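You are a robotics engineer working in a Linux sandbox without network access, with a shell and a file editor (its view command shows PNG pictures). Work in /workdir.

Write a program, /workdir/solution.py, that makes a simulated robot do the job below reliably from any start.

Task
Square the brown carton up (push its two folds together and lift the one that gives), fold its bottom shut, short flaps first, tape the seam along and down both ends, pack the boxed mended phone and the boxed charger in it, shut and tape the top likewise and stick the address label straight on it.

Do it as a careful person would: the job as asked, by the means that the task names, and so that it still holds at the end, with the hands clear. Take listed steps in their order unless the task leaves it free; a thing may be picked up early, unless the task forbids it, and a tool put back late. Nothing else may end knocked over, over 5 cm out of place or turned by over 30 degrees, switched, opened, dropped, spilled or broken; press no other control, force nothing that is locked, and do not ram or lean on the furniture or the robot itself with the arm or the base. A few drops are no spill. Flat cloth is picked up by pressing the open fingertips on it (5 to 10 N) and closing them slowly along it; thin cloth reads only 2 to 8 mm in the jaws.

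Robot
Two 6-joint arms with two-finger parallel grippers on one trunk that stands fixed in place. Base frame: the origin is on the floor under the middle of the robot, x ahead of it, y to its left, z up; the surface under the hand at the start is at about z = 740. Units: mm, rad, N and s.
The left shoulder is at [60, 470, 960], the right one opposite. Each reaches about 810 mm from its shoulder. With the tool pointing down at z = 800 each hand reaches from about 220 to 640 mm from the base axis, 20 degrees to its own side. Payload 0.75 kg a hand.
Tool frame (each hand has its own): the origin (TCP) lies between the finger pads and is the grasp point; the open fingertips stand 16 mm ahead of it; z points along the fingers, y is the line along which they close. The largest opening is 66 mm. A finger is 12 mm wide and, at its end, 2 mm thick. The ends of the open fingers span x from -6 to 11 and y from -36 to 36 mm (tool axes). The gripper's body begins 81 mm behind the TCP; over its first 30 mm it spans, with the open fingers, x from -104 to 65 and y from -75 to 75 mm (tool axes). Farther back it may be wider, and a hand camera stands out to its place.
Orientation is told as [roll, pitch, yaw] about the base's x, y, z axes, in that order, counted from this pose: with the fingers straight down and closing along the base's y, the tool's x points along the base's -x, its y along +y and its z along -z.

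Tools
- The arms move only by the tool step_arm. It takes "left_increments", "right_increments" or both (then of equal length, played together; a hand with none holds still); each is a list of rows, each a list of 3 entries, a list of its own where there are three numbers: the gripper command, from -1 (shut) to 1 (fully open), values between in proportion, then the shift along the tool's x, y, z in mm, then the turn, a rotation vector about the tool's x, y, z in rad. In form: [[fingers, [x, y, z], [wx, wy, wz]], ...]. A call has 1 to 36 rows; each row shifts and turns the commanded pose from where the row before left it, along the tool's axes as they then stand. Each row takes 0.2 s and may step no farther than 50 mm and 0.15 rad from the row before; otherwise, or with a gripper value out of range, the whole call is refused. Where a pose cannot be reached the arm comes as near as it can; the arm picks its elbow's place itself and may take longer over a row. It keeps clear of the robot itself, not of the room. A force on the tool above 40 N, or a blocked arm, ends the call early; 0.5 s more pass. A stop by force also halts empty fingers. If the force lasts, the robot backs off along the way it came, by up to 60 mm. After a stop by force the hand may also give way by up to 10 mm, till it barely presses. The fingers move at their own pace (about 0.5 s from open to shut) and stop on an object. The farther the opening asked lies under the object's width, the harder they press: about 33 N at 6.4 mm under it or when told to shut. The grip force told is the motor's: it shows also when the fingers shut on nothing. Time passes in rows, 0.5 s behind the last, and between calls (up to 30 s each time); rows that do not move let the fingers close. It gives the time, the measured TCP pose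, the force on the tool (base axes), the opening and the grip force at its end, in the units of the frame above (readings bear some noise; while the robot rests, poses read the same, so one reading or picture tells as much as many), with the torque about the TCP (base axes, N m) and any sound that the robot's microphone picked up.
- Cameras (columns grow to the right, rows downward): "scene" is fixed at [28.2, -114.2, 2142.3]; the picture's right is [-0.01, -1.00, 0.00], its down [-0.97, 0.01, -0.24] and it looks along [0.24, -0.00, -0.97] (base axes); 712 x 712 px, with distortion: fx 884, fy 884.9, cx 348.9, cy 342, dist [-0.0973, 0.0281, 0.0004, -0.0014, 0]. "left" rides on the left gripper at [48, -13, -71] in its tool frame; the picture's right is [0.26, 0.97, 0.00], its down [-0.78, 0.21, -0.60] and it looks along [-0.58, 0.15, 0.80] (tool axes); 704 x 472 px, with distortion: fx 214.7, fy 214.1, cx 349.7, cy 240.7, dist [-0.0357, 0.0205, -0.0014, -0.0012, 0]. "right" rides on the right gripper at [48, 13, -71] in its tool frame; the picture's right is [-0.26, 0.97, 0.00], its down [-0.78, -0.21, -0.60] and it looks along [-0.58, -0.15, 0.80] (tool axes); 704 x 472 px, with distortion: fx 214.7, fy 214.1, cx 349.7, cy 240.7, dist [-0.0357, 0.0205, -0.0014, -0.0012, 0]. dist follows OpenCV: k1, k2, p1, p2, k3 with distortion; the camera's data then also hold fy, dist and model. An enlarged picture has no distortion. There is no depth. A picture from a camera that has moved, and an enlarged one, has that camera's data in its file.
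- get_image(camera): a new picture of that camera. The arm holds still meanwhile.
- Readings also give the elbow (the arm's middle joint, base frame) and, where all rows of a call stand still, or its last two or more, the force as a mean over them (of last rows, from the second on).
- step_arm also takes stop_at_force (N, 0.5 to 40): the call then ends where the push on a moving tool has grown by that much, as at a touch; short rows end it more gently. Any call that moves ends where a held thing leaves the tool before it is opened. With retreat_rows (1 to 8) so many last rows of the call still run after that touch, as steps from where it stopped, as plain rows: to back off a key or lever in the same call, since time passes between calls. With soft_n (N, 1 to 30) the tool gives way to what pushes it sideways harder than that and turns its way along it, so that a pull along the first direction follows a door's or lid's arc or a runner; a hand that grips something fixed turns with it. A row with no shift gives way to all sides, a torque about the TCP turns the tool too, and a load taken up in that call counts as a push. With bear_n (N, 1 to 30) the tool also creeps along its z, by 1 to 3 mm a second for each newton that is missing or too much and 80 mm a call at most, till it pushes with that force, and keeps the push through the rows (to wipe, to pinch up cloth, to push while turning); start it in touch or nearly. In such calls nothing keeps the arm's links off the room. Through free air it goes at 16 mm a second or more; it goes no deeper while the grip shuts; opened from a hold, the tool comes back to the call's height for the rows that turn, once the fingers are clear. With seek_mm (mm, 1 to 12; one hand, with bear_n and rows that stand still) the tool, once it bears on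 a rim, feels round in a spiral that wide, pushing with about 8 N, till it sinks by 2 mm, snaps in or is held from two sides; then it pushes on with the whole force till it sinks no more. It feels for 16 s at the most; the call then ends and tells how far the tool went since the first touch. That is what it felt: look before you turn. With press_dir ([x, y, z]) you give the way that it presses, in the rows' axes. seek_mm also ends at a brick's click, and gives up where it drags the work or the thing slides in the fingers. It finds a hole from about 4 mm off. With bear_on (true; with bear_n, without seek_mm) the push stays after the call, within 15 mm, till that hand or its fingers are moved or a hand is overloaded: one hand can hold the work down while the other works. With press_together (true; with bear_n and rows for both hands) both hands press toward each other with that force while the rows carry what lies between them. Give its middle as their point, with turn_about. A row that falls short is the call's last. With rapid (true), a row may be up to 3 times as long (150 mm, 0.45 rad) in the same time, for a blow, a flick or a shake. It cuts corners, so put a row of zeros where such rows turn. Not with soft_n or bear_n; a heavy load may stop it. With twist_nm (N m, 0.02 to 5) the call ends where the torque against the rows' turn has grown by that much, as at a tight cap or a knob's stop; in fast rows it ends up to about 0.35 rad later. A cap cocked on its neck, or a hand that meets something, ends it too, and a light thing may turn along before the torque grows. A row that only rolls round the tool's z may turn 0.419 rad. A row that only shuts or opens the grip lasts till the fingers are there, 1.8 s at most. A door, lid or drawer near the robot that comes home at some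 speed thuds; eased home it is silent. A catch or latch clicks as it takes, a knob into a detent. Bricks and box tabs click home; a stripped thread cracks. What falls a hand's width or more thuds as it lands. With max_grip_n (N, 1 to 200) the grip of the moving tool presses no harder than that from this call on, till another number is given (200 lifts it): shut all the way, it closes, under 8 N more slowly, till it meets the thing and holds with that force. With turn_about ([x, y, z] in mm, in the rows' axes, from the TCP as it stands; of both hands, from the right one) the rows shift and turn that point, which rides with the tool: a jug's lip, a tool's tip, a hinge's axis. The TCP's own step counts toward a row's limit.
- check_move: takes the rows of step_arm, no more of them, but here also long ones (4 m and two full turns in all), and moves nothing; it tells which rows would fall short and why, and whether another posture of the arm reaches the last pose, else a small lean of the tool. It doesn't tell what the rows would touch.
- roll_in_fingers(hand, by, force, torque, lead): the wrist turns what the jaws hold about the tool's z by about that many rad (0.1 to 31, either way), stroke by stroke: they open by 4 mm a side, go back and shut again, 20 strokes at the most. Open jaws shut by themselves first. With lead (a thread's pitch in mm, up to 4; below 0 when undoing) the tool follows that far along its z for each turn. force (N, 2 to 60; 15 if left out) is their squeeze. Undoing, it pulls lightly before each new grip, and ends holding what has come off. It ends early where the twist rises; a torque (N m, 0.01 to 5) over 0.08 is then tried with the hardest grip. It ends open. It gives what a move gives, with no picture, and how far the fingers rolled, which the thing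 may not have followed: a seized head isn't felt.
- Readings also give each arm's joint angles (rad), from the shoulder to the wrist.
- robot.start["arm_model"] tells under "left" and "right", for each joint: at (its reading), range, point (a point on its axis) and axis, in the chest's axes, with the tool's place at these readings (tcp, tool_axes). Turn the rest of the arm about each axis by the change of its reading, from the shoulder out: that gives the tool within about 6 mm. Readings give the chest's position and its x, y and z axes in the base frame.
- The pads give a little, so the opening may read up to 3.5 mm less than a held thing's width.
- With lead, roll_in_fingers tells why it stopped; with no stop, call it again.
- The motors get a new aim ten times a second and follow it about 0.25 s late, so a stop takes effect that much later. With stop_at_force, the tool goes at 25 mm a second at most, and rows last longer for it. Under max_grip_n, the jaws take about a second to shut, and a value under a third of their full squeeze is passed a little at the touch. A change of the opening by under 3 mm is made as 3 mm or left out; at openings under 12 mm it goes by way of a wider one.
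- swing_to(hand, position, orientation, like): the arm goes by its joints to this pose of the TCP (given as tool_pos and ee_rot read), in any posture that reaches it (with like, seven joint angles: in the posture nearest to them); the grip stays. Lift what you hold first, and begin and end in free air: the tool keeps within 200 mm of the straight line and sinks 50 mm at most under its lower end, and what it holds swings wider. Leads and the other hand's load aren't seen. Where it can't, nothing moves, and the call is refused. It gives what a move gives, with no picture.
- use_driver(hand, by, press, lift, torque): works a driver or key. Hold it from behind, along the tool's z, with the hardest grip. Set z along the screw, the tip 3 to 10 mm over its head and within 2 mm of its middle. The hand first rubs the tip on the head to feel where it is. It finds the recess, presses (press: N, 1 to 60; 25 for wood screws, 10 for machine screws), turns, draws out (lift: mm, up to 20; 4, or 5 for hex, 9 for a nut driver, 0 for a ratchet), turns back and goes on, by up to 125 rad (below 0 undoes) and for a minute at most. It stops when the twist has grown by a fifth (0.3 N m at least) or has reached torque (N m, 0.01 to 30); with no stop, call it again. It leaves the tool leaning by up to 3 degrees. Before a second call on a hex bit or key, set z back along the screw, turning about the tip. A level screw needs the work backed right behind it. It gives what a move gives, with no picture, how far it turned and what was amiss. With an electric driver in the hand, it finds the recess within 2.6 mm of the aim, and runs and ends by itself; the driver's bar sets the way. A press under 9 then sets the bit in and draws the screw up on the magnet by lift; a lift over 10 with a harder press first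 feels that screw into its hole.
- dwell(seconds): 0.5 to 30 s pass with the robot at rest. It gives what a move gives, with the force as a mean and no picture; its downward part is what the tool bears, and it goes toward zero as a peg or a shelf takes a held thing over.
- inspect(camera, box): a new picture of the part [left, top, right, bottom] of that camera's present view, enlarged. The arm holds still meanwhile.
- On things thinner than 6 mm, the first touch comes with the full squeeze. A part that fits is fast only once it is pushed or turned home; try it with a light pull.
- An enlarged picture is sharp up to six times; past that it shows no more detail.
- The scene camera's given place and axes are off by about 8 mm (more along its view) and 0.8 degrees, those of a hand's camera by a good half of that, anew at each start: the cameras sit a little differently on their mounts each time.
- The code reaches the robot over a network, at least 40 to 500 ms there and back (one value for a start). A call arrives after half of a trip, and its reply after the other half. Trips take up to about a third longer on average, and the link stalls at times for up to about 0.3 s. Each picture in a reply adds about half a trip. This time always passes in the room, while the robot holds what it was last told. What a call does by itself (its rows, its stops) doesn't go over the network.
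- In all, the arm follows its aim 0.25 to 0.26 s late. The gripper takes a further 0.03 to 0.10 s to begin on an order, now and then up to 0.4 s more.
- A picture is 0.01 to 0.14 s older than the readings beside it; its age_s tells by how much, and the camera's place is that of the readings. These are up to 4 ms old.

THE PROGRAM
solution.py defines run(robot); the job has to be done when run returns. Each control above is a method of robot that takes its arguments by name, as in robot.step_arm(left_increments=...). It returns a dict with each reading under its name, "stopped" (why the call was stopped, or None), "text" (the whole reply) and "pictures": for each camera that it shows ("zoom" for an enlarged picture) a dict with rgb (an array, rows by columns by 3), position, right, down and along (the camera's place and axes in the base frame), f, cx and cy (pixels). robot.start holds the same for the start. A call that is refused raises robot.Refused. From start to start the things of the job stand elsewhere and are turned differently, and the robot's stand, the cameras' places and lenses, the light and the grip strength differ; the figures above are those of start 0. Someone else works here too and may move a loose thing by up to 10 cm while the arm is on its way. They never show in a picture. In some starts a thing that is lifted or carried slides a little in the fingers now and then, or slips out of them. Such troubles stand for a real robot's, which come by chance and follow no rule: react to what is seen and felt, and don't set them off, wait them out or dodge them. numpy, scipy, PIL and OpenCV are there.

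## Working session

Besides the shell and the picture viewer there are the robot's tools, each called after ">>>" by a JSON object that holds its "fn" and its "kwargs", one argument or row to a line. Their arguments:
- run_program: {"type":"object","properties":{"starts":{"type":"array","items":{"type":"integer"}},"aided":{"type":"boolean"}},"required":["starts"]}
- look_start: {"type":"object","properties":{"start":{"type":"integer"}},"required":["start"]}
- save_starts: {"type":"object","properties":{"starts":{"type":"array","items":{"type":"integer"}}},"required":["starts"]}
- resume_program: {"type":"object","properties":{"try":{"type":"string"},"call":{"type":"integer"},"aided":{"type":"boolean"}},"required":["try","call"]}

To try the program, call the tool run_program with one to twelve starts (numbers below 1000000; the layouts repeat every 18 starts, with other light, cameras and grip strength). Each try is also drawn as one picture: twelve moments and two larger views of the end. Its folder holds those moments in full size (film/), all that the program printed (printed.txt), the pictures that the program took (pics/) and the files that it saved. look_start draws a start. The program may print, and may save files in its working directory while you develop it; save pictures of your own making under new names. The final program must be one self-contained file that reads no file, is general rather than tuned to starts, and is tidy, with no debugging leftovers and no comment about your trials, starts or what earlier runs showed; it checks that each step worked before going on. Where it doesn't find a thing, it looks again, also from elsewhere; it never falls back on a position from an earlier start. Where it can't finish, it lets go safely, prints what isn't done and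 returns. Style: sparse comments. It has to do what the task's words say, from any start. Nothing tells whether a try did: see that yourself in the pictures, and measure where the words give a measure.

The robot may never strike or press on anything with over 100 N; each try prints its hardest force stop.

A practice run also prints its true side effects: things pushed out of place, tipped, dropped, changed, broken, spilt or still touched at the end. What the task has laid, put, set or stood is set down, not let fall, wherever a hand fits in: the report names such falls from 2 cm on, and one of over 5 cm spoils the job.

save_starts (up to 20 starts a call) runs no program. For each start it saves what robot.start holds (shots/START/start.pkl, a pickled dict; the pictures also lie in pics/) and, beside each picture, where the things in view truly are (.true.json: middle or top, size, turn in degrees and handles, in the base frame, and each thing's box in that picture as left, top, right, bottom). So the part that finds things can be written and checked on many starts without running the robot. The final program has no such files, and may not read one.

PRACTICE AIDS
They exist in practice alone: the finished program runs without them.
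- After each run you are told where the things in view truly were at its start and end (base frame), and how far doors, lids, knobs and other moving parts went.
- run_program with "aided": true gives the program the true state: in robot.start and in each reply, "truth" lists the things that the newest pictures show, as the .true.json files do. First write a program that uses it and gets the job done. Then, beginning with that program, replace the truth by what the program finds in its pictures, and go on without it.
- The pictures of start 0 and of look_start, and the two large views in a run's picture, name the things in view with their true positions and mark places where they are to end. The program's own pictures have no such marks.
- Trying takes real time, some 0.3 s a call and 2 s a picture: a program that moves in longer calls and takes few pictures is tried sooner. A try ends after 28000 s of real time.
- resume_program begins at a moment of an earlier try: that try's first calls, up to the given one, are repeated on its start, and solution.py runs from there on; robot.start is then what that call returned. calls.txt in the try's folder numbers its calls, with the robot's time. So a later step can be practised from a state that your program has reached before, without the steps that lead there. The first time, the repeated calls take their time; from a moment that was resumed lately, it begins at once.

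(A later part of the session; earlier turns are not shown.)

```bash
cd /workdir && cat src/b_cal.py src/c_things.py
```

```text
# ------------------------------------------------------------- calibration

VIEWS = {'left': [[-.6, .52, .73, -.05, 1.94, .54], [-.23, .25, 1.87, -1.16, 1.13, 1.99],
                  [.4, -.04, 2.39, -.9, 1.2, 1.75], [.05, .24, 1.79, -.88, 1.35, -.54],
                  [-.53, .14, 2.01, -1.44, .83, -1.12], [-.61, -.03, 1.85, -.93, .36, .96],
                  [-1.38, -.25, 2.2, 1.13, .75, -1.13], [-1.3, -.07, 2.11, .88, 1.01, -2.26]],
         'right': [[1.59, -.3, 2.25, -1.17, 1.43, 1.36], [1.32, -.03, 2.39, -1.59, .45, 1.5],
                   [.73, .36, 1.11, -.44, 1.96, 2.03], [.42, .47, 1.03, .87, 1.6, .73],
                   [.02, .27, 1.85, .93, 1.29, -1.7], [-.54, .08, 2.33, 1.12, 1.63, .23],
                   [.6, .07, 2.16, 1.46, .52, .83], [-.37, -.72, 2.38, 1.05, 1.07, .39]]}
# Planes on which pictures are laid flat for matching: corner, step to the right, step down, size.
SHEETS = [(vec(780, 650, 785), vec(0, -1.1, 0), vec(-1.1, 0, 0), (1300, 600)),
          (vec(790, 150, 1060), vec(0, -1.1, 0), vec(-0.45, 0, -1), (720, 340))]
# Unknowns: camera shift, camera turn and, for an arm, joint offsets and shift of its base.
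UNKNOWNS = {'left': slice(0, 15), 'right': slice(15, 30), 'scene': slice(30, 36)}
SPREAD = np.r_[np.tile([3, 3, 7] + [.006] * 3 + [.02, .01, .01, .05, .03, .03, 4, 4, 1.5], 2), [8] * 3, [.012] * 3]


class View:
    """A picture with its camera; q holds the joint angles for a hand's camera."""

    def __init__(self, picture, camera, q=None):
        self.rgb, self.camera, self.q = picture['rgb'], camera, q
        u, _, vt = np.linalg.svd(np.c_[picture['right'], picture['down'], picture['along']])
        self.told = self.c, self.R = vec(*picture['position']), u @ vt
        self.f = vec(picture['f'], picture.get('fy', picture['f']))
        self.middle = vec(picture['cx'], picture['cy']) - 0.5
        self.dist = vec(*picture.get('dist', [0] * 5))
        self.size = vec(*self.rgb.shape[1::-1])

    def corrected(self, unknowns):
        (c, R), x = self.told, unknowns[UNKNOWNS[self.camera]]
        if self.q is None:
            return c + x[:3], R @ from_rotvec(x[3:6])
        (p0, R0), (p1, R1) = forward(self.camera, self.q), forward(self.camera, self.q + x[6:12])
        return p1 + x[12:] + R1 @ (R0.T @ (c - p0) + x[:3]), R1 @ R0.T @ R @ from_rotvec(x[3:6])

    def project(self, points):
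        d = (points - self.c) @ self.R
        x, y = np.moveaxis(np.clip(d[..., :2] / np.maximum(d[..., 2:], 1e-3), -3, 3), -1, 0)
        k1, k2, p1, p2, k3 = self.dist
        r = x * x + y * y
        return np.stack([x * k + 2 * p1 * x * y + p2 * (r + 2 * x * x),
                         y * k + p1 * (r + 2 * y * y) + 2 * p2 * x * y], -1) * self.f + self.middle

    def inside(self, pixels, border=0):
        return ((pixels > border) & (pixels < self.size - 1 - border)).all(-1)

    def sheet(self, corner, right, down, size):
        """The picture laid onto a plane, and where that plane is in view."""
        i, j = np.meshgrid(np.arange(size[0]), np.arange(size[1]))
        pixels = self.project(corner + i[..., None] * right + j[..., None] * down).astype(np.float32)
        return cv2.remap(self.rgb, pixels, None, cv2.INTER_CUBIC, borderMode=cv2.BORDER_REPLICATE), self.inside(pixels)


def features(view, sheet):
    """Rays (camera axes) to the picture's corners and blobs, and what they look like."""
    image, seen = view.sheet(*sheet)
    image = cv2.cvtColor(image, cv2.COLOR_RGB2GRAY)
    sift = cv2.SIFT_create(1200, contrastThreshold=0.02)
    found = sift.detect(image, cv2.erode(seen.astype(np.uint8), np.ones((9, 9))))
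    found = {(round(k.pt[0]), round(k.pt[1])): k for k in found if k.size < 14}
    if len(found) < 5:
        return None
    found, looks = sift.compute(image, [cv2.KeyPoint(*k.pt, k.size, 0, k.response, k.octave) for k in found.values()])
    xy = np.array([k.pt for k in found]) - 0.25
    rays = (sheet[0] + xy[:, :1] * sheet[1] + xy[:, 1:] * sheet[2] - view.c) @ view.R
    return unit(rays), np.sqrt(looks / np.maximum(looks.sum(1, keepdims=True), 1))


def meet(c1, d1, c2, d2):
    """How far two rays miss each other, how far along each that is, and the sine between them."""
    n = np.cross(d1, d2)
    nn = np.maximum((n * n).sum(-1), 1e-9)
    b = c2 - c1
    return (b * n).sum(-1) / np.sqrt(nn), (np.cross(b, d2) * n).sum(-1) / nn, (np.cross(b, d1) * n).sum(-1) / nn, np.sqrt(nn)


def matches(views):
    """Rows of: two views, and the ray in each to one and the same feature."""
    out = []
    for sheet in SHEETS:
        found = [features(view, sheet) for view in views]
        for i, j in product(range(len(views)), repeat=2):
            if j >= i or not found[i] or not found[j] or views[i].camera == views[j].camera == 'scene':
                continue
            likeness = found[i][1] @ found[j][1].T
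            best = likeness.argmax(1)
            second, first = np.sqrt(np.maximum(2 - 2 * np.sort(likeness, 1)[:, -2:], 0)).T
            rays = found[i][0], found[j][0][best]
            miss, t1, t2, sine = meet(views[i].c, rays[0] @ views[i].R.T, views[j].c, rays[1] @ views[j].R.T)
            height = views[i].c[2] + t1 * (rays[0] @ views[i].R[2])
            good = np.flatnonzero((first < 0.8 * second) & (first < 0.5) & (likeness.argmax(0)[best] == np.arange(len(best)))
                                  & (abs(miss) < 70) & (t1 > 90) & (t2 > 90) & (abs(height - 875) < 275) & (sine > 0.15))
            if len(good) >= 4:
                out += [(i, j, *rays[0][k], *rays[1][k]) for k in good[np.argsort(first[good])][:60]]
    return np.array(out).reshape(-1, 8)


def calibrate(views):
    """The errors of joints and cameras that make the views agree, and how many matches bear them out."""
    pairs = matches(views)
    first, second = pairs[:, :2].T.astype(int)
    focal = vec(*[min(view.f[0], 2000) for view in views])

    def misses(x):
        c, R = map(np.array, zip(*[view.corrected(x) for view in views]))
        miss, t1, t2, _ = meet(c[first], np.einsum('nij,nj->ni', R[first], pairs[:, 2:5]),
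                               c[second], np.einsum('nij,nj->ni', R[second], pairs[:, 5:]))
        return miss, np.sqrt((t1 / focal[first]) ** 2 + (t2 / focal[second]) ** 2 + 1)

    x = np.zeros(len(SPREAD))
    for scale in (12, 6, 3, 1.5, 1, 0.6, 0.4, 0.4, 0.4):
        miss, noise = misses(x)
        weight = 1 / (1 + (miss / noise / scale) ** 2) / noise / max(scale, 1)
        J = np.array([(misses(x + dx)[0] - miss) * weight / 0.01 for dx in np.diag(SPREAD * 0.01)]).T
        x = x - SPREAD * np.linalg.solve(J.T @ J + np.eye(len(x)), J.T @ (miss * weight) + x / SPREAD)
    miss, noise = misses(x)
    return x, (abs(miss) < noise).sum()


class Eyes:
    """Takes pictures, with the cameras' places put right."""

    def __init__(self, rig):
        self.rig = rig
        self.errors = np.zeros(len(SPREAD))
        self.whole = View(rig.robot.start['pictures']['scene'], 'scene')

    def view(self, picture, camera):
        view = View(picture, camera, self.rig.arm[camera].q if camera in SIDES else None)
        view.c, view.R = view.corrected(self.errors)
        return view

    def picture(self, camera):
        return self.view(self.rig.call('get_image', camera=camera)['pictures'][camera], camera)

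    def zoom(self, centre, half, whole=None):
        """An enlarged part of the scene camera's view, or of the given one."""
        whole = whole or self.whole
        reach = min(half * whole.f[0] / norm(centre - whole.c), whole.size.min() / 2 - 1)
        middle = np.clip(whole.project(centre), reach, whole.size - reach)
        box = [int(k) for k in np.r_[middle - reach, middle + reach]]
        return self.view(self.rig.call('inspect', camera=whole.camera, box=box)['pictures']['zoom'], whole.camera)

    def calibrate(self):
        rig = self.rig
        rig.glide(PARK)
        views = [self.zoom(vec(480, 80, 780), 330), self.zoom(vec(520, -340, 780), 330)]
        for goals in zip(*VIEWS.values()):
            rig.glide({side: vec(*q) for side, q in zip(SIDES, goals)})
            views += [self.picture(side) for side in SIDES]
        rig.glide(PARK)
        self.errors, support = calibrate(views)
        if support < 300:
            raise Failed('the cameras could not be calibrated')
        for side, arm in rig.arm.items():
            arm.offsets, arm.shift = np.split(self.errors[UNKNOWNS[side]][6:], [6])
            rig.swing(side, PARK[side])
        for view in views + [self.whole]:
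            view.c, view.R = view.corrected(self.errors)
        return views


# ------------------------------------------------------------------ things

CARD, FLAP, FLAT_TOP = 3.6, 75.5, 12.6
HALF_LONG, HALF_WIDE, HALF_HIGH = 110.0, 75.0, 50.5
RIM_UPRIGHT = TABLE + 2 * HALF_HIGH + 1.5
RIM_ON_FLAPS = TABLE + 2 * HALF_HIGH + FLAP
FLOOR = TABLE + 8
ITEMS = {'charger': vec(85, 50, 30), 'phone': vec(140, 45, 50)}
LABEL, LABEL_HEIGHT = vec(114, 76), 75.0

# The gun's axes: from the handle's end towards the head, towards the roll, and off the side plate.
ROLLER, ROLL, GRASP, GUN_MIDDLE = vec(295, -33.5, 0), vec(189, 27, 0), vec(112, 0, 0), vec(153.5, 17, 0)
GUN_WEIGHT = 4.3

Frame = namedtuple('Frame', 'p R')
SQUARE_HOLD = Frame(-DOWN @ GRASP, DOWN)


class Placed:
    """A carton's place on the table: u runs along its long walls, v across them."""

    @property
    def u(self):
        return heading(self.az)

    @property
    def v(self):
        return heading(self.az + 90)

    def at(self, along, aside=0, up=0):
        return vec(self.x, self.y, self.level + up) + self.u * along + self.v * aside

    def towards(self, goal, t):
        x, y, az = (1 - t) * vec(*self[:3]) + t * vec(*goal[:3])
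        return self._replace(x=x, y=y, az=az)

    def off(self, other):
        return max(np.hypot(self.x - other.x, self.y - other.y), 2 * abs(wrap(self.az - other.az, 180)))


class Lying(Placed, namedtuple('Lying', 'x y az angle')):
    """On the long wall whose middle is at x, y; the walls' angle is 2 when flat and 90 when square."""
    level = TABLE

    def fold(self, angle):
        c, s = cos_sin(angle)
        return self.at(HALF_LONG + 2 * HALF_WIDE * c, 0, 2 * HALF_WIDE * s)

    def hull(self):
        c, s = np.multiply(cos_sin(self.angle), HALF_WIDE)
        return Box(self.at(c, 0, s + 2), turn(Z, self.az), vec(HALF_LONG + abs(c) + CARD * s / HALF_WIDE, HALF_HIGH + FLAP, s + CARD))


class Standing(Placed, namedtuple('Standing', 'x y az level shorts longs skew', defaults=((0, 0), (0, 0), 0))):
    """On end, with the rim at level; the upper flaps' angles (-u, +u and -v, +v) are 0 upright and 90 shut."""

    def facing(self, az):
        """The same carton, with u taken the way that lies nearer to az."""
        order = 1 if abs(wrap(self.az - az)) <= 90 else -1
        return self._replace(az=az + wrap(self.az - az, 180), shorts=self.shorts[::order], longs=self.longs[::order])

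    def hull(self):
        top = self.level + max(CARD, FLAP * cos_sin(min(self.shorts + self.longs, key=abs))[0] + 2)
        splay = max(0, -FLAP * cos_sin(min(self.longs))[1])
        return flat_box(self.x, self.y, self.az, 2 * (HALF_LONG + CARD), 2 * (HALF_WIDE + CARD + splay), top)


def gun_boxes(gun):
    return {'gun': Box(gun.p + gun.R @ vec(153.5, -15, 0), gun.R, vec(153.5, 31, 29)),
            'roll': Box(gun.p + gun.R @ ROLL, gun.R, vec(48, 53, 29))}


def gun_balls(held=SQUARE_HOLD):
    roll = [(*ROLL + heading(a) * 36 + Z * z, 21) for a in range(0, 360, 45) for z in (-13, 13)]
    head = [(s, t, z, 18) for s, t in ((262, -8), (293, -30)) for z in (-14, 14)]
    balls = np.array([(s, 0, 0, 16) for s in (10, 35, 60, 85)] + roll + head, float)
    return np.c_[held.p + balls[:, :3] @ held.R.T, balls[:, 3]]


def box_balls(held, half):
    radius = half[1:].max()
    return np.array([(*held.p + held.R[:, 0] * s, radius * 1.2) for s in np.linspace(-1, 1, 5) * (half[0] - radius / 2)])


def feeder_box(label):
    return flat_box(*(label.p + label.R[:, 0] * 26)[:2], azimuth(label.R[:, 0]), 118, 120, TABLE + LABEL_HEIGHT)


def outline(box, spacing=30):
    """Points along a box's edges, as balls without a radius."""
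    points = []
    for k in range(3):
        t = np.linspace(-1, 1, int(2 * box.half[k] / spacing) + 2)
        points += [np.roll(np.c_[t, np.full((len(t), 2), corner)], k, 1) for corner in product((-1, 1), repeat=2)]
    points = box.centre + np.vstack(points) * box.half @ box.R.T
    return np.c_[points, np.zeros(len(points))]


# -------------------------------------------------------------- hand poses

def held_pose(origin, axes, held, grip=None, push=ZERO):
    """The hand's pose that gives a held thing this place and these axes."""
    R = axes @ held.R.T
    return Pose(origin - R @ held.p, R, grip, push)


def drag_poses(flat, grasp, height=0, force=0):
    """Both hands' fingertips on the flat carton; grasp tells how the left hand leans and is turned."""
    az, tilt, mount = grasp
    return (tip(flat.at(-80, 0, 9 + height), hand(lean(heading(az), tilt), heading(az), X * mount), -1.0, -Z * force),
            tip(flat.at(170, 0, FLAT_TOP + height), hand(lean(Y, 12), Y, X), -1.0, -Z * force))


def fold_poses(flat, angle, squeeze, left_lean, right_lean, mount):
    """The left fingertip on the table behind one fold, a right finger's pad against the other."""
    u = flat.u
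    R = hand(lean(-u, right_lean), u, flat.v)
    pad = flat.fold(angle) + Z * 5 - u * (0.6 * squeeze - 2)
    return (tip(flat.at(0.4 * squeeze - HALF_LONG - 2), hand(lean(u, left_lean), u, flat.v * mount), -1.0),
            tip(pad + R[:, 1] * 33, R, 1.0))


# Walls' angle, how much closer than the folds the hands are sent, and the hands' leans.
RAISING = [(7, 28, 28, 12), (14, 28, 28, 14), (22, 24, 28, 16), (30, 20, 28, 16), (40, 14, 28, 16),
           (50, 10, 30, 16), (60, 7, 33, 14), (70, 6, 38, 12), (80, 5, 42, 10), (88, 5, 45, 8)]


def top_pose(flat, angle, press, tilt=-20, grip=-0.6):
    """The right fingertips on the upper long wall."""
    R, gap = hand(lean(flat.u, tilt), flat.u, flat.v), 33 * (grip + 1)
    height = 2 * CARD - press + max(0, gap * R[2, 1])
    return tip(flat.fold(angle) - flat.u * 67 + Z * height - R[:, 1] * gap / 2, R, grip)


def clamp_poses(middle, axis, half, gap, back, closing, tilt):
    """Both hands' fingertips against two opposite walls; the left hand pushes along the axis."""
    c, s = cos_sin(tilt)
    return tuple(tip(middle - d * (half + CARD + gap + 6 * abs(s)), hand(d * c - back[0] * s, closing, back[1]), 0.3)
                 for d in (axis, -axis))


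def carrying(pose, keys, hover, leave):
    """A way for both hands, with the carton's hull: hover, close in, clamp, carry, let go and leave."""
    (angle, height, t), (last_angle, last_height, last_t) = keys[0], keys[-1]
    return zip(*[pose(angle, height + rise, t, gap) for rise, gap in (hover, (0, hover[1]), (0, 10))],
               *[pose(*key, -6) for key in keys],
               *[pose(last_angle, last_height + rise, last_t, gap) for rise, gap in ((0, 10), leave)])


def carried(start, goal, t, height):
    x, y = (1 - t) * start[:2] + t * vec(goal.x, goal.y)
    return vec(x, y, TABLE + height)


def standing_way(tube, goal):
    """The tube, clamped by its end walls and tipped so that its bottom comes up."""
    def pose(angle, height, t, gap):
        R = turn(Z, tube.az + t * (goal.az - tube.az)) @ turn(X, -angle)
        middle = carried(tube.at(HALF_WIDE * cos_sin(tube.angle)[0]), goal, t, height)
        back = R @ unit(Z - Y)
        return (clamp_poses(middle + R @ vec(0, -15, 25), R[:, 0], HALF_LONG, gap, (back, back), R @ (Y + Z), 10),
                Box(middle, R, vec(HALF_LONG + CARD, HALF_HIGH + FLAP, HALF_WIDE + CARD)))
    return carrying(pose, [(0, 78.6, 0), (0, 100, 0), (15, 135, 0.1), (30, 155, 0.3), (45, 165, 0.5), (60, 165, 0.7),
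                           (75, 160, 0.9), (90, 140, 1), (90, 126, 1)], (40, 30), (30, 40))


def flipping_way(carton, goal):
    """The carton, clamped by its long walls and rolled over."""
    def pose(angle, height, t, gap):
        R = turn(Z, carton.az + t * (goal.az - carton.az)) @ turn(Y, -angle)
        middle, up = carried(carton.at(0), goal, t, height), R[:, 2]
        return (clamp_poses(middle - up * 5, -R[:, 1], HALF_WIDE, gap, (up, -up), R[:, 0], 12 - 24 * angle / 180),
                Box(middle - up * 36, R, vec(HALF_LONG + CARD, HALF_WIDE + CARD, 90)))
    return carrying(pose, [(0, 126, 0), (0, 150, 0), (0, 195, 0), (15, 200, 0.1), (30, 200, 0.2), (45, 200, 0.3), (90, 190, 0.6),
                           (135, 165, 0.9), (160, 125, 1), (180, 69, 1), (180, 54, 1)], (40, 20), (40, 25))


def shifting_way(carton, goal):
    """The carton, clamped high on its long walls and set down elsewhere."""
    def pose(_, height, t, gap):
        now = carton.towards(goal, t)
        return clamp_poses(now.at(0, 0, height - 20), -now.v, HALF_WIDE, gap, (Z, -Z), now.u, 22), now.hull()
    return carrying(pose, [(0, 0, 0), (0, 12, 0), (0, 12, 1), (0, 0, 1)], (40, 25), (40, 25))


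def short_poses(carton, angle, radius=40, off=0):
    c, s = cos_sin(angle)
    tilt = np.interp(angle, [0, 90, 120, 150, 170], [32, 18, 12, 2, 0])
    return tuple(tip(carton.at(0, 20, -CARD) + out * HALF_LONG + (Z * c - out * s) * radius + (out * c + Z * s) * (4 + off),
                     hand(lean(-out, tilt) + carton.v * 0.18, carton.u, carton.v), -1.0) for out in (-carton.u, carton.u))


def long_poses(carton, angle, radius=46, off=0):
    c, s = cos_sin(angle)
    return tuple(tip(carton.at(0) + out * HALF_WIDE + (Z * c - out * s) * radius + (out * c + Z * s) * (5 + off),
                     hand(lean(-out, 42), carton.v, carton.u), -1.0) for out in (carton.v, -carton.v))


def splay_poses(carton, aside, up, tilt):
    return tuple(tip(carton.at(0, 0, up) + out * aside, hand(lean(-out, tilt), carton.u, out), 0.3)
                 for out in (carton.v, -carton.v))


SPLAYING = [(60, 120, 25), (44, 90, 25), (44, 52, 25), (62, 52, 22), (89, 53, 12), (107, 45, 8), (118, 35, 8),
            (107, 45, 8), (89, 53, 12), (70, 95, 25)]


def swivel_pose(carton, goal, flap, mount, t, height=0, grip=-1.0, along=0):
    """A long flap (0: -v, 1: +v) pinched to drag the carton round to the goal: hand pose and its hull."""
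    now = carton.towards(goal, t)
    out = now.v * (2 * flap - 1)
    c, s = cos_sin(carton.longs[flap])
    up = Z * c - out * s
    point = now.at(along) + out * (HALF_WIDE + CARD / 2) + up * (50 + height)
    return tip(point, hand(-up, out, across(out) * mount), grip), now.hull()


def item_grasp(item, way_round, tilt, roll):
    """From above across the item's width: the hand's pose, and the item's place in that hand."""
    axes = turn(Z, azimuth(item.R[:, 0]) + way_round) @ turn(X, roll)
    pose = tip(item.centre + axes @ vec(10, 0, item.half[2] - 16), axes @ hand(lean(X, tilt), Y, X), 1.0)
    return pose, Frame(pose.R.T @ (item.centre - pose.p), pose.R.T @ axes)


def hold_pose(carton, height=0, force=0, aside=False):
    """Two left fingertips on the long flaps: astride the seam, or beside it to let the roller by."""
    d = heading(carton.az + (-85 if aside else -42))
    point = carton.at(-20, 54, 7 + height) if aside else carton.at(-45, 0, 7 + height)
    return tip(point, hand(lean(d, 45), across(d), Z), 1.0, -(Z + carton.u * 0.15 * aside) * force)


def lift_way(gun, held=SQUARE_HOLD):
    """Rolls the gun up on its head, since it would swing in the fingers if it were lifted flat."""
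    way = []
    for roll, pitch, yaw, *shift in [(0, 0, 0), (0, 6, 0), (15, 14, 0), (30, 20, -4), (45, 24, -8), (55, 26, -12), (62, 28, -16),
                                     (65, 30, -20, -20, 10, 35), (80, 50, -25, -70, 60, 100), (90, 75, -25, -110, 130, 170)]:
        axes = gun.R @ turn(Z, yaw) @ turn(Y, pitch) @ turn(X, roll)
        low = 29 * abs(axes[2, 2]) + 12 * norm(axes[2, :2])
        roller = vec(*(gun.p + gun.R @ ROLLER)[:2], TABLE + low) + vec(*shift or ZERO)
        way.append(held_pose(roller - axes @ ROLLER, axes, held))
    return way


def roller_pose(carton, held, along, up, tilt, wring=0, push=ZERO, yaw=0):
    """The roller on the seam's line, with the gun hanging in the seam's plane; the hand is wrung on beyond that."""
    s = lean(carton.u, tilt)
    axes = turn(Z, yaw) @ np.c_[s, np.cross(-carton.v, s), -carton.v]
    pose = held_pose(carton.at(along, 0, up) - axes @ ROLLER, axes, held, -1.0, push)
    return pose._replace(R=turn(axes[:, 2], wring) @ pose.R)


TAPING = [(138, -25, 0), (138, -52, 0), (124, -52, 0, -20), (124, 24, 0), (30, 16, 3), (-50, 16, 16), (-108, 17, 22), (-122, 17, 45),
          (-133, 3, 62), (-134, -16, 63), (-124, -48, 56, 15), (-125, -49, 38, 15), (-142, -40, 40), (-150, 40, 40), (-100, 80, 20)]


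def label_pose(centre, long_axis, skew, depth, height, pitch, grip=None):
    """The fingers one above the other at the label's free end, and turned by skew against it."""
    d = turn(Z, skew) @ long_axis
    c, s = cos_sin(pitch)
    return tip(centre - long_axis * (LABEL[0] / 2 - 15) + d * (depth - 15) + Z * height, hand(d * c - Z * s, Z, across(d)), grip)


def dab_pose(carton, along, aside, height, force=0):
    return tip(carton.at(along, aside, 8 + height), hand(lean(carton.v, 25), carton.u, Z), -0.2, -Z * force)
```

```bash
cd /workdir && cat src/e_fit.py src/f_sight.py
```

```text
# ----------------------------------------------- fitting shapes to pictures

CORNERS = np.array(list(product((-1, 1), repeat=3)))
EDGES = np.array([(i, j) for i in range(8) for j in range(i) if i ^ j in (1, 2, 4)])

Shape = namedtuple('Shape', 'boxes lines', defaults=(np.zeros((0, 2, 3)),))
Fit = namedtuple('Fit', 'x score count')


def segments(shape):
    return np.vstack([shape.lines] + [(box.centre + CORNERS * box.half @ box.R.T)[EDGES] for box in shape.boxes])


def ring(centre, R, radius, count=16):
    points = centre + np.array([heading(a) for a in np.linspace(0, 360, count + 1)]) * radius @ R.T
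    return np.stack([points[:-1], points[1:]], 1)


def hidden(points, eye, boxes, balls=()):
    """Which points lie behind boxes or balls."""
    out = np.zeros(len(points), bool)
    for box in boxes:
        t = (np.outer([-1, 1], np.maximum(box.half - 0.4, 0))[:, None] - (points - box.centre) @ box.R) / ((eye - points) @ box.R + 1e-9)
        out |= np.maximum(t.min(0).max(-1), 0) < np.minimum(t.max(0).min(-1), 1)
    rays = unit(points - eye)
    for *centre, radius in balls:
        along = np.clip(rays @ (centre - eye), 0, norm(points - eye))
        out |= norm(eye + rays * along[:, None] - centre) < radius
    return out


def tones(rgb):
    """Brightness and two colour differences, all independent of the light's strength."""
    r, g, b = np.moveaxis(np.log(cv2.GaussianBlur(rgb.astype(np.float32), (0, 0), 0.7) + 15), -1, 0)
    return np.dstack([(r + g + b) / 3, 2 * (r - g), 1.2 * (g - b)])


def sample(image, pixels):
    flat = pixels.reshape(-1, 2).astype(np.float32)
    padded = np.vstack([flat, np.zeros((-len(flat) % 1000, 2), np.float32)]).reshape(-1, 1000, 2)
    values = cv2.remap(image, padded, None, cv2.INTER_LINEAR).reshape(padded.shape[0] * 1000, -1)
    return values[:len(flat)].reshape(pixels.shape[:-1] + (-1,))


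class Edges:
    """The edges in a view; image replaces its colours, and what the balls cover is left out."""

    def __init__(self, view, image=None, balls=(), faint=0.012):
        self.view, self.balls, self.faint = view, balls, faint
        self.image = tones(view.rgb) if image is None else image.astype(np.float32).reshape(*image.shape[:2], -1)

    def pieces(self, shape, length):
        """The shape's edges in short pieces: the segment and the stretch of it for each one that is in view."""
        lines = segments(shape)
        counts = np.round(norm(lines[:, 1] - lines[:, 0]) / length + 0.1).astype(int)
        index = np.repeat(np.arange(len(lines)), counts)
        t = (np.concatenate([np.arange(n) for n in counts])[:, None] + np.linspace(0.1, 0.9, 9)) / counts[index, None]
        points = on_lines(lines, index, t[:, ::4])
        pixels = self.view.project(points)
        seen = (self.view.inside(pixels, 4).all(1) & (norm(pixels[:, 2] - pixels[:, 0]) > 4)
                & ~hidden(points.reshape(-1, 3), self.view.c, shape.boxes, self.balls).reshape(-1, 3).any(1))
        if len(shape.boxes) > 1:
            seen &= (gaps_to(shape.boxes, np.c_[points[:, 1], np.zeros(len(t))][:, None]) < 0.5).sum(1) < 2
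        return index[seen], t[seen]

    def peaks(self, pixels, normals, reach):
        """Offsets and strengths of the edges that run along each piece."""
        offsets = np.arange(-reach - 2, reach + 3)
        profile = sample(self.image, pixels[:, :, None] + normals[:, None, None] * offsets[:, None]).mean(1)
        slope = norm(profile[:, 2:] - profile[:, :-2]) / 2
        before, here, after = slope[:, :-2], slope[:, 1:-1], slope[:, 2:]
        strength = (here > before) * (here >= after) * here ** 2 / (here ** 2 + self.faint ** 2)
        places = offsets[2:-2] + np.clip((after - before) / (4 * here - 2 * after - 2 * before + 1e-9), -0.5, 0.5)
        best = np.argsort(-strength, 1)[:, :8]
        return np.take_along_axis(places, best, 1), np.take_along_axis(strength, best, 1)

    def linearised(self, shapes, reach, length):
        """Per piece: how it shifts from the first shape to the others, and the edges near it."""
        index, t = self.pieces(shapes[0], length)
        if not len(index):
            return None
        pixels = self.view.project(on_lines(segments(shapes[0]), index, t))
        normals = unit(pixels[:, -1] - pixels[:, 0]) @ [[0, 1], [-1, 0]]
        shifts = [((self.view.project(on_lines(segments(shape), index, t[:, 4:5]))[:, 0] - pixels[:, 4]) * normals).sum(1)
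                  for shape in shapes[1:]]
        return np.array(shifts).reshape(-1, len(index)).T, *self.peaks(pixels, normals, reach)

    def directions(self, blur):
        """Each pixel's nearby edges as a vector of twice their angle."""
        smooth = cv2.GaussianBlur(self.image, (0, 0), 1).reshape(self.image.shape)
        dy, dx = np.gradient(smooth, axis=(0, 1))
        tensor = cv2.GaussianBlur(np.dstack([dx * dx - dy * dy, 2 * dx * dy, dx * dx + dy * dy])
                                  .reshape(*dx.shape[:2], 3, -1).sum(-1), (0, 0), 1.5)
        return cv2.GaussianBlur(tensor[..., :2] / (tensor[..., 2:] + self.faint ** 2), (0, 0), blur)


def on_lines(lines, index, t):
    return lines[index, None, 0] + (lines[index, None, 1] - lines[index, None, 0]) * t[..., None]


def refine(pictures, shape, x, spread, rounds=((14, 2.5), (8, 1.5), (5, 0.9)), length=12, guess=None):
    """The parameters near x at which the shape's edges best lie on those of the pictures."""
    random, spread = np.random.default_rng(0), vec(*spread)
    x, guess = vec(*x), vec(*x if guess is None else guess)
    for reach, width in rounds:
        shapes = [shape(*x + dx) for dx in np.vstack([0 * x, np.diag(spread * 0.05)])]
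        parts = [part for picture in pictures for part in [picture.linearised(shapes, reach, length)] if part]
        if not parts:
            return Fit(x, 0, 0)
        J, places, strengths = map(np.vstack, zip(*parts))
        grid = np.arange(-4 * reach - 4, 4 * reach + 5) / 4
        table = (strengths[..., None] * np.exp(-0.5 * ((grid - places[..., None]) / width) ** 2)).max(1)
        table[:, [0, -1]] = 0

        def support(steps):
            columns = np.clip(np.rint((steps @ J.T / 0.05 - grid[0]) * 4).astype(int), 0, len(grid) - 1)
            return table[np.arange(len(J)), columns].sum(-1)

        step, scatter = 0 * x, np.eye(len(x)) * min(1, reach / 10) ** 2
        for _ in range(9):
            steps = np.vstack([step, random.multivariate_normal(step, scatter, 500)])
            gain = support(steps) - 0.5 * ((steps + (x - guess) / spread) ** 2).sum(1)
            best = steps[np.argsort(-gain)[:40]]
            step, scatter = best[0], np.cov(best.T) * 1.2 + np.eye(len(x)) * 1e-5
        x = x + step * spread
    return Fit(x, support(step) / len(J), len(J))


def search(picture, shape, place, reach, turns, count=4, step=5):
    """The likeliest x, y and azimuth around a place for a shape that keeps its form."""
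    view, centre = picture.view, vec(*place[:2], 0)
    index, t = picture.pieces(shape, 12)
    ends = on_lines(segments(shape), index, t[:, 3:6:2])[::len(index) // 150 + 1] - centre
    field = picture.directions(0.5 * step * view.f[0] / norm(view.c - centre - Z * TABLE))
    offsets = np.arange(-(reach // step), reach // step + 1) * step
    shifts = np.array([centre + vec(dx, dy, 0) for dx, dy in product(offsets, repeat=2)])
    found = []
    for angle in turns:
        points = ends @ turn(Z, angle).T
        dx, dy = unit(np.diff(view.project(points + centre), axis=1)[:, 0]).T
        scores = (sample(field, view.project(points.mean(1) + shifts[:, None])) * np.c_[dy * dy - dx * dx, -2 * dx * dy]).sum((1, 2))
        found += [(scores[k], *shifts[k, :2], place[2] + angle) for k in np.argsort(-scores)[:25]]
    out = []
    for _, *x in sorted(found, reverse=True):
        if len(out) < count and all(norm((vec(*x) - other) * (1, 1, 1.5)) > 2.5 * step for other in out):
            out.append(x)
    return out


# ------------------------------------------------------------------- sight

def carton_shape(middle, u, v, angle, upper, lower):
    """Walls and flaps as slabs; the flaps' angles go -u, +u, -v, +v."""
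    up, boxes = np.cross(u, v), []
    w = u * cos_sin(angle)[0] + v * cos_sin(angle)[1]
    side = np.cross(w, up)
    walls = [(u * HALF_LONG * s, side * s, w, HALF_WIDE, CARD) for s in (-1, 1)] + [(w * HALF_WIDE * s, v * s, u, HALF_LONG, 0) for s in (-1, 1)]
    for (offset, out, along, half, drop), *angles in zip(walls, upper, lower):
        centre = middle + offset + out * CARD / 2
        boxes.append(Box(centre, np.array([along, out, up]).T, vec(half + 1.5, CARD / 2, HALF_HIGH - drop)))
        for end, (c, s) in zip((up, -up), map(cos_sin, angles)):
            d = end * c - out * s
            boxes.append(Box(centre + end * (HALF_HIGH - drop) + d * 38, np.array([along, out * c + end * s, d]).T,
                             vec(half - 3, CARD / 2, 38)))
    return Shape(boxes)


def lying_shape(x, y, az, angle):
    c, s = cos_sin(angle)
    return carton_shape(vec(x, y, TABLE + CARD + HALF_WIDE * s) + heading(az) * HALF_WIDE * c, heading(az), Z, angle, [0] * 4, [0] * 4)


def standing_shape(level, x, y, az, skew, *flaps):
    return carton_shape(vec(x, y, level - HALF_HIGH), heading(az), heading(az + 90), 90 - skew, flaps, [90 * (level == RIM_UPRIGHT)] * 4)
```

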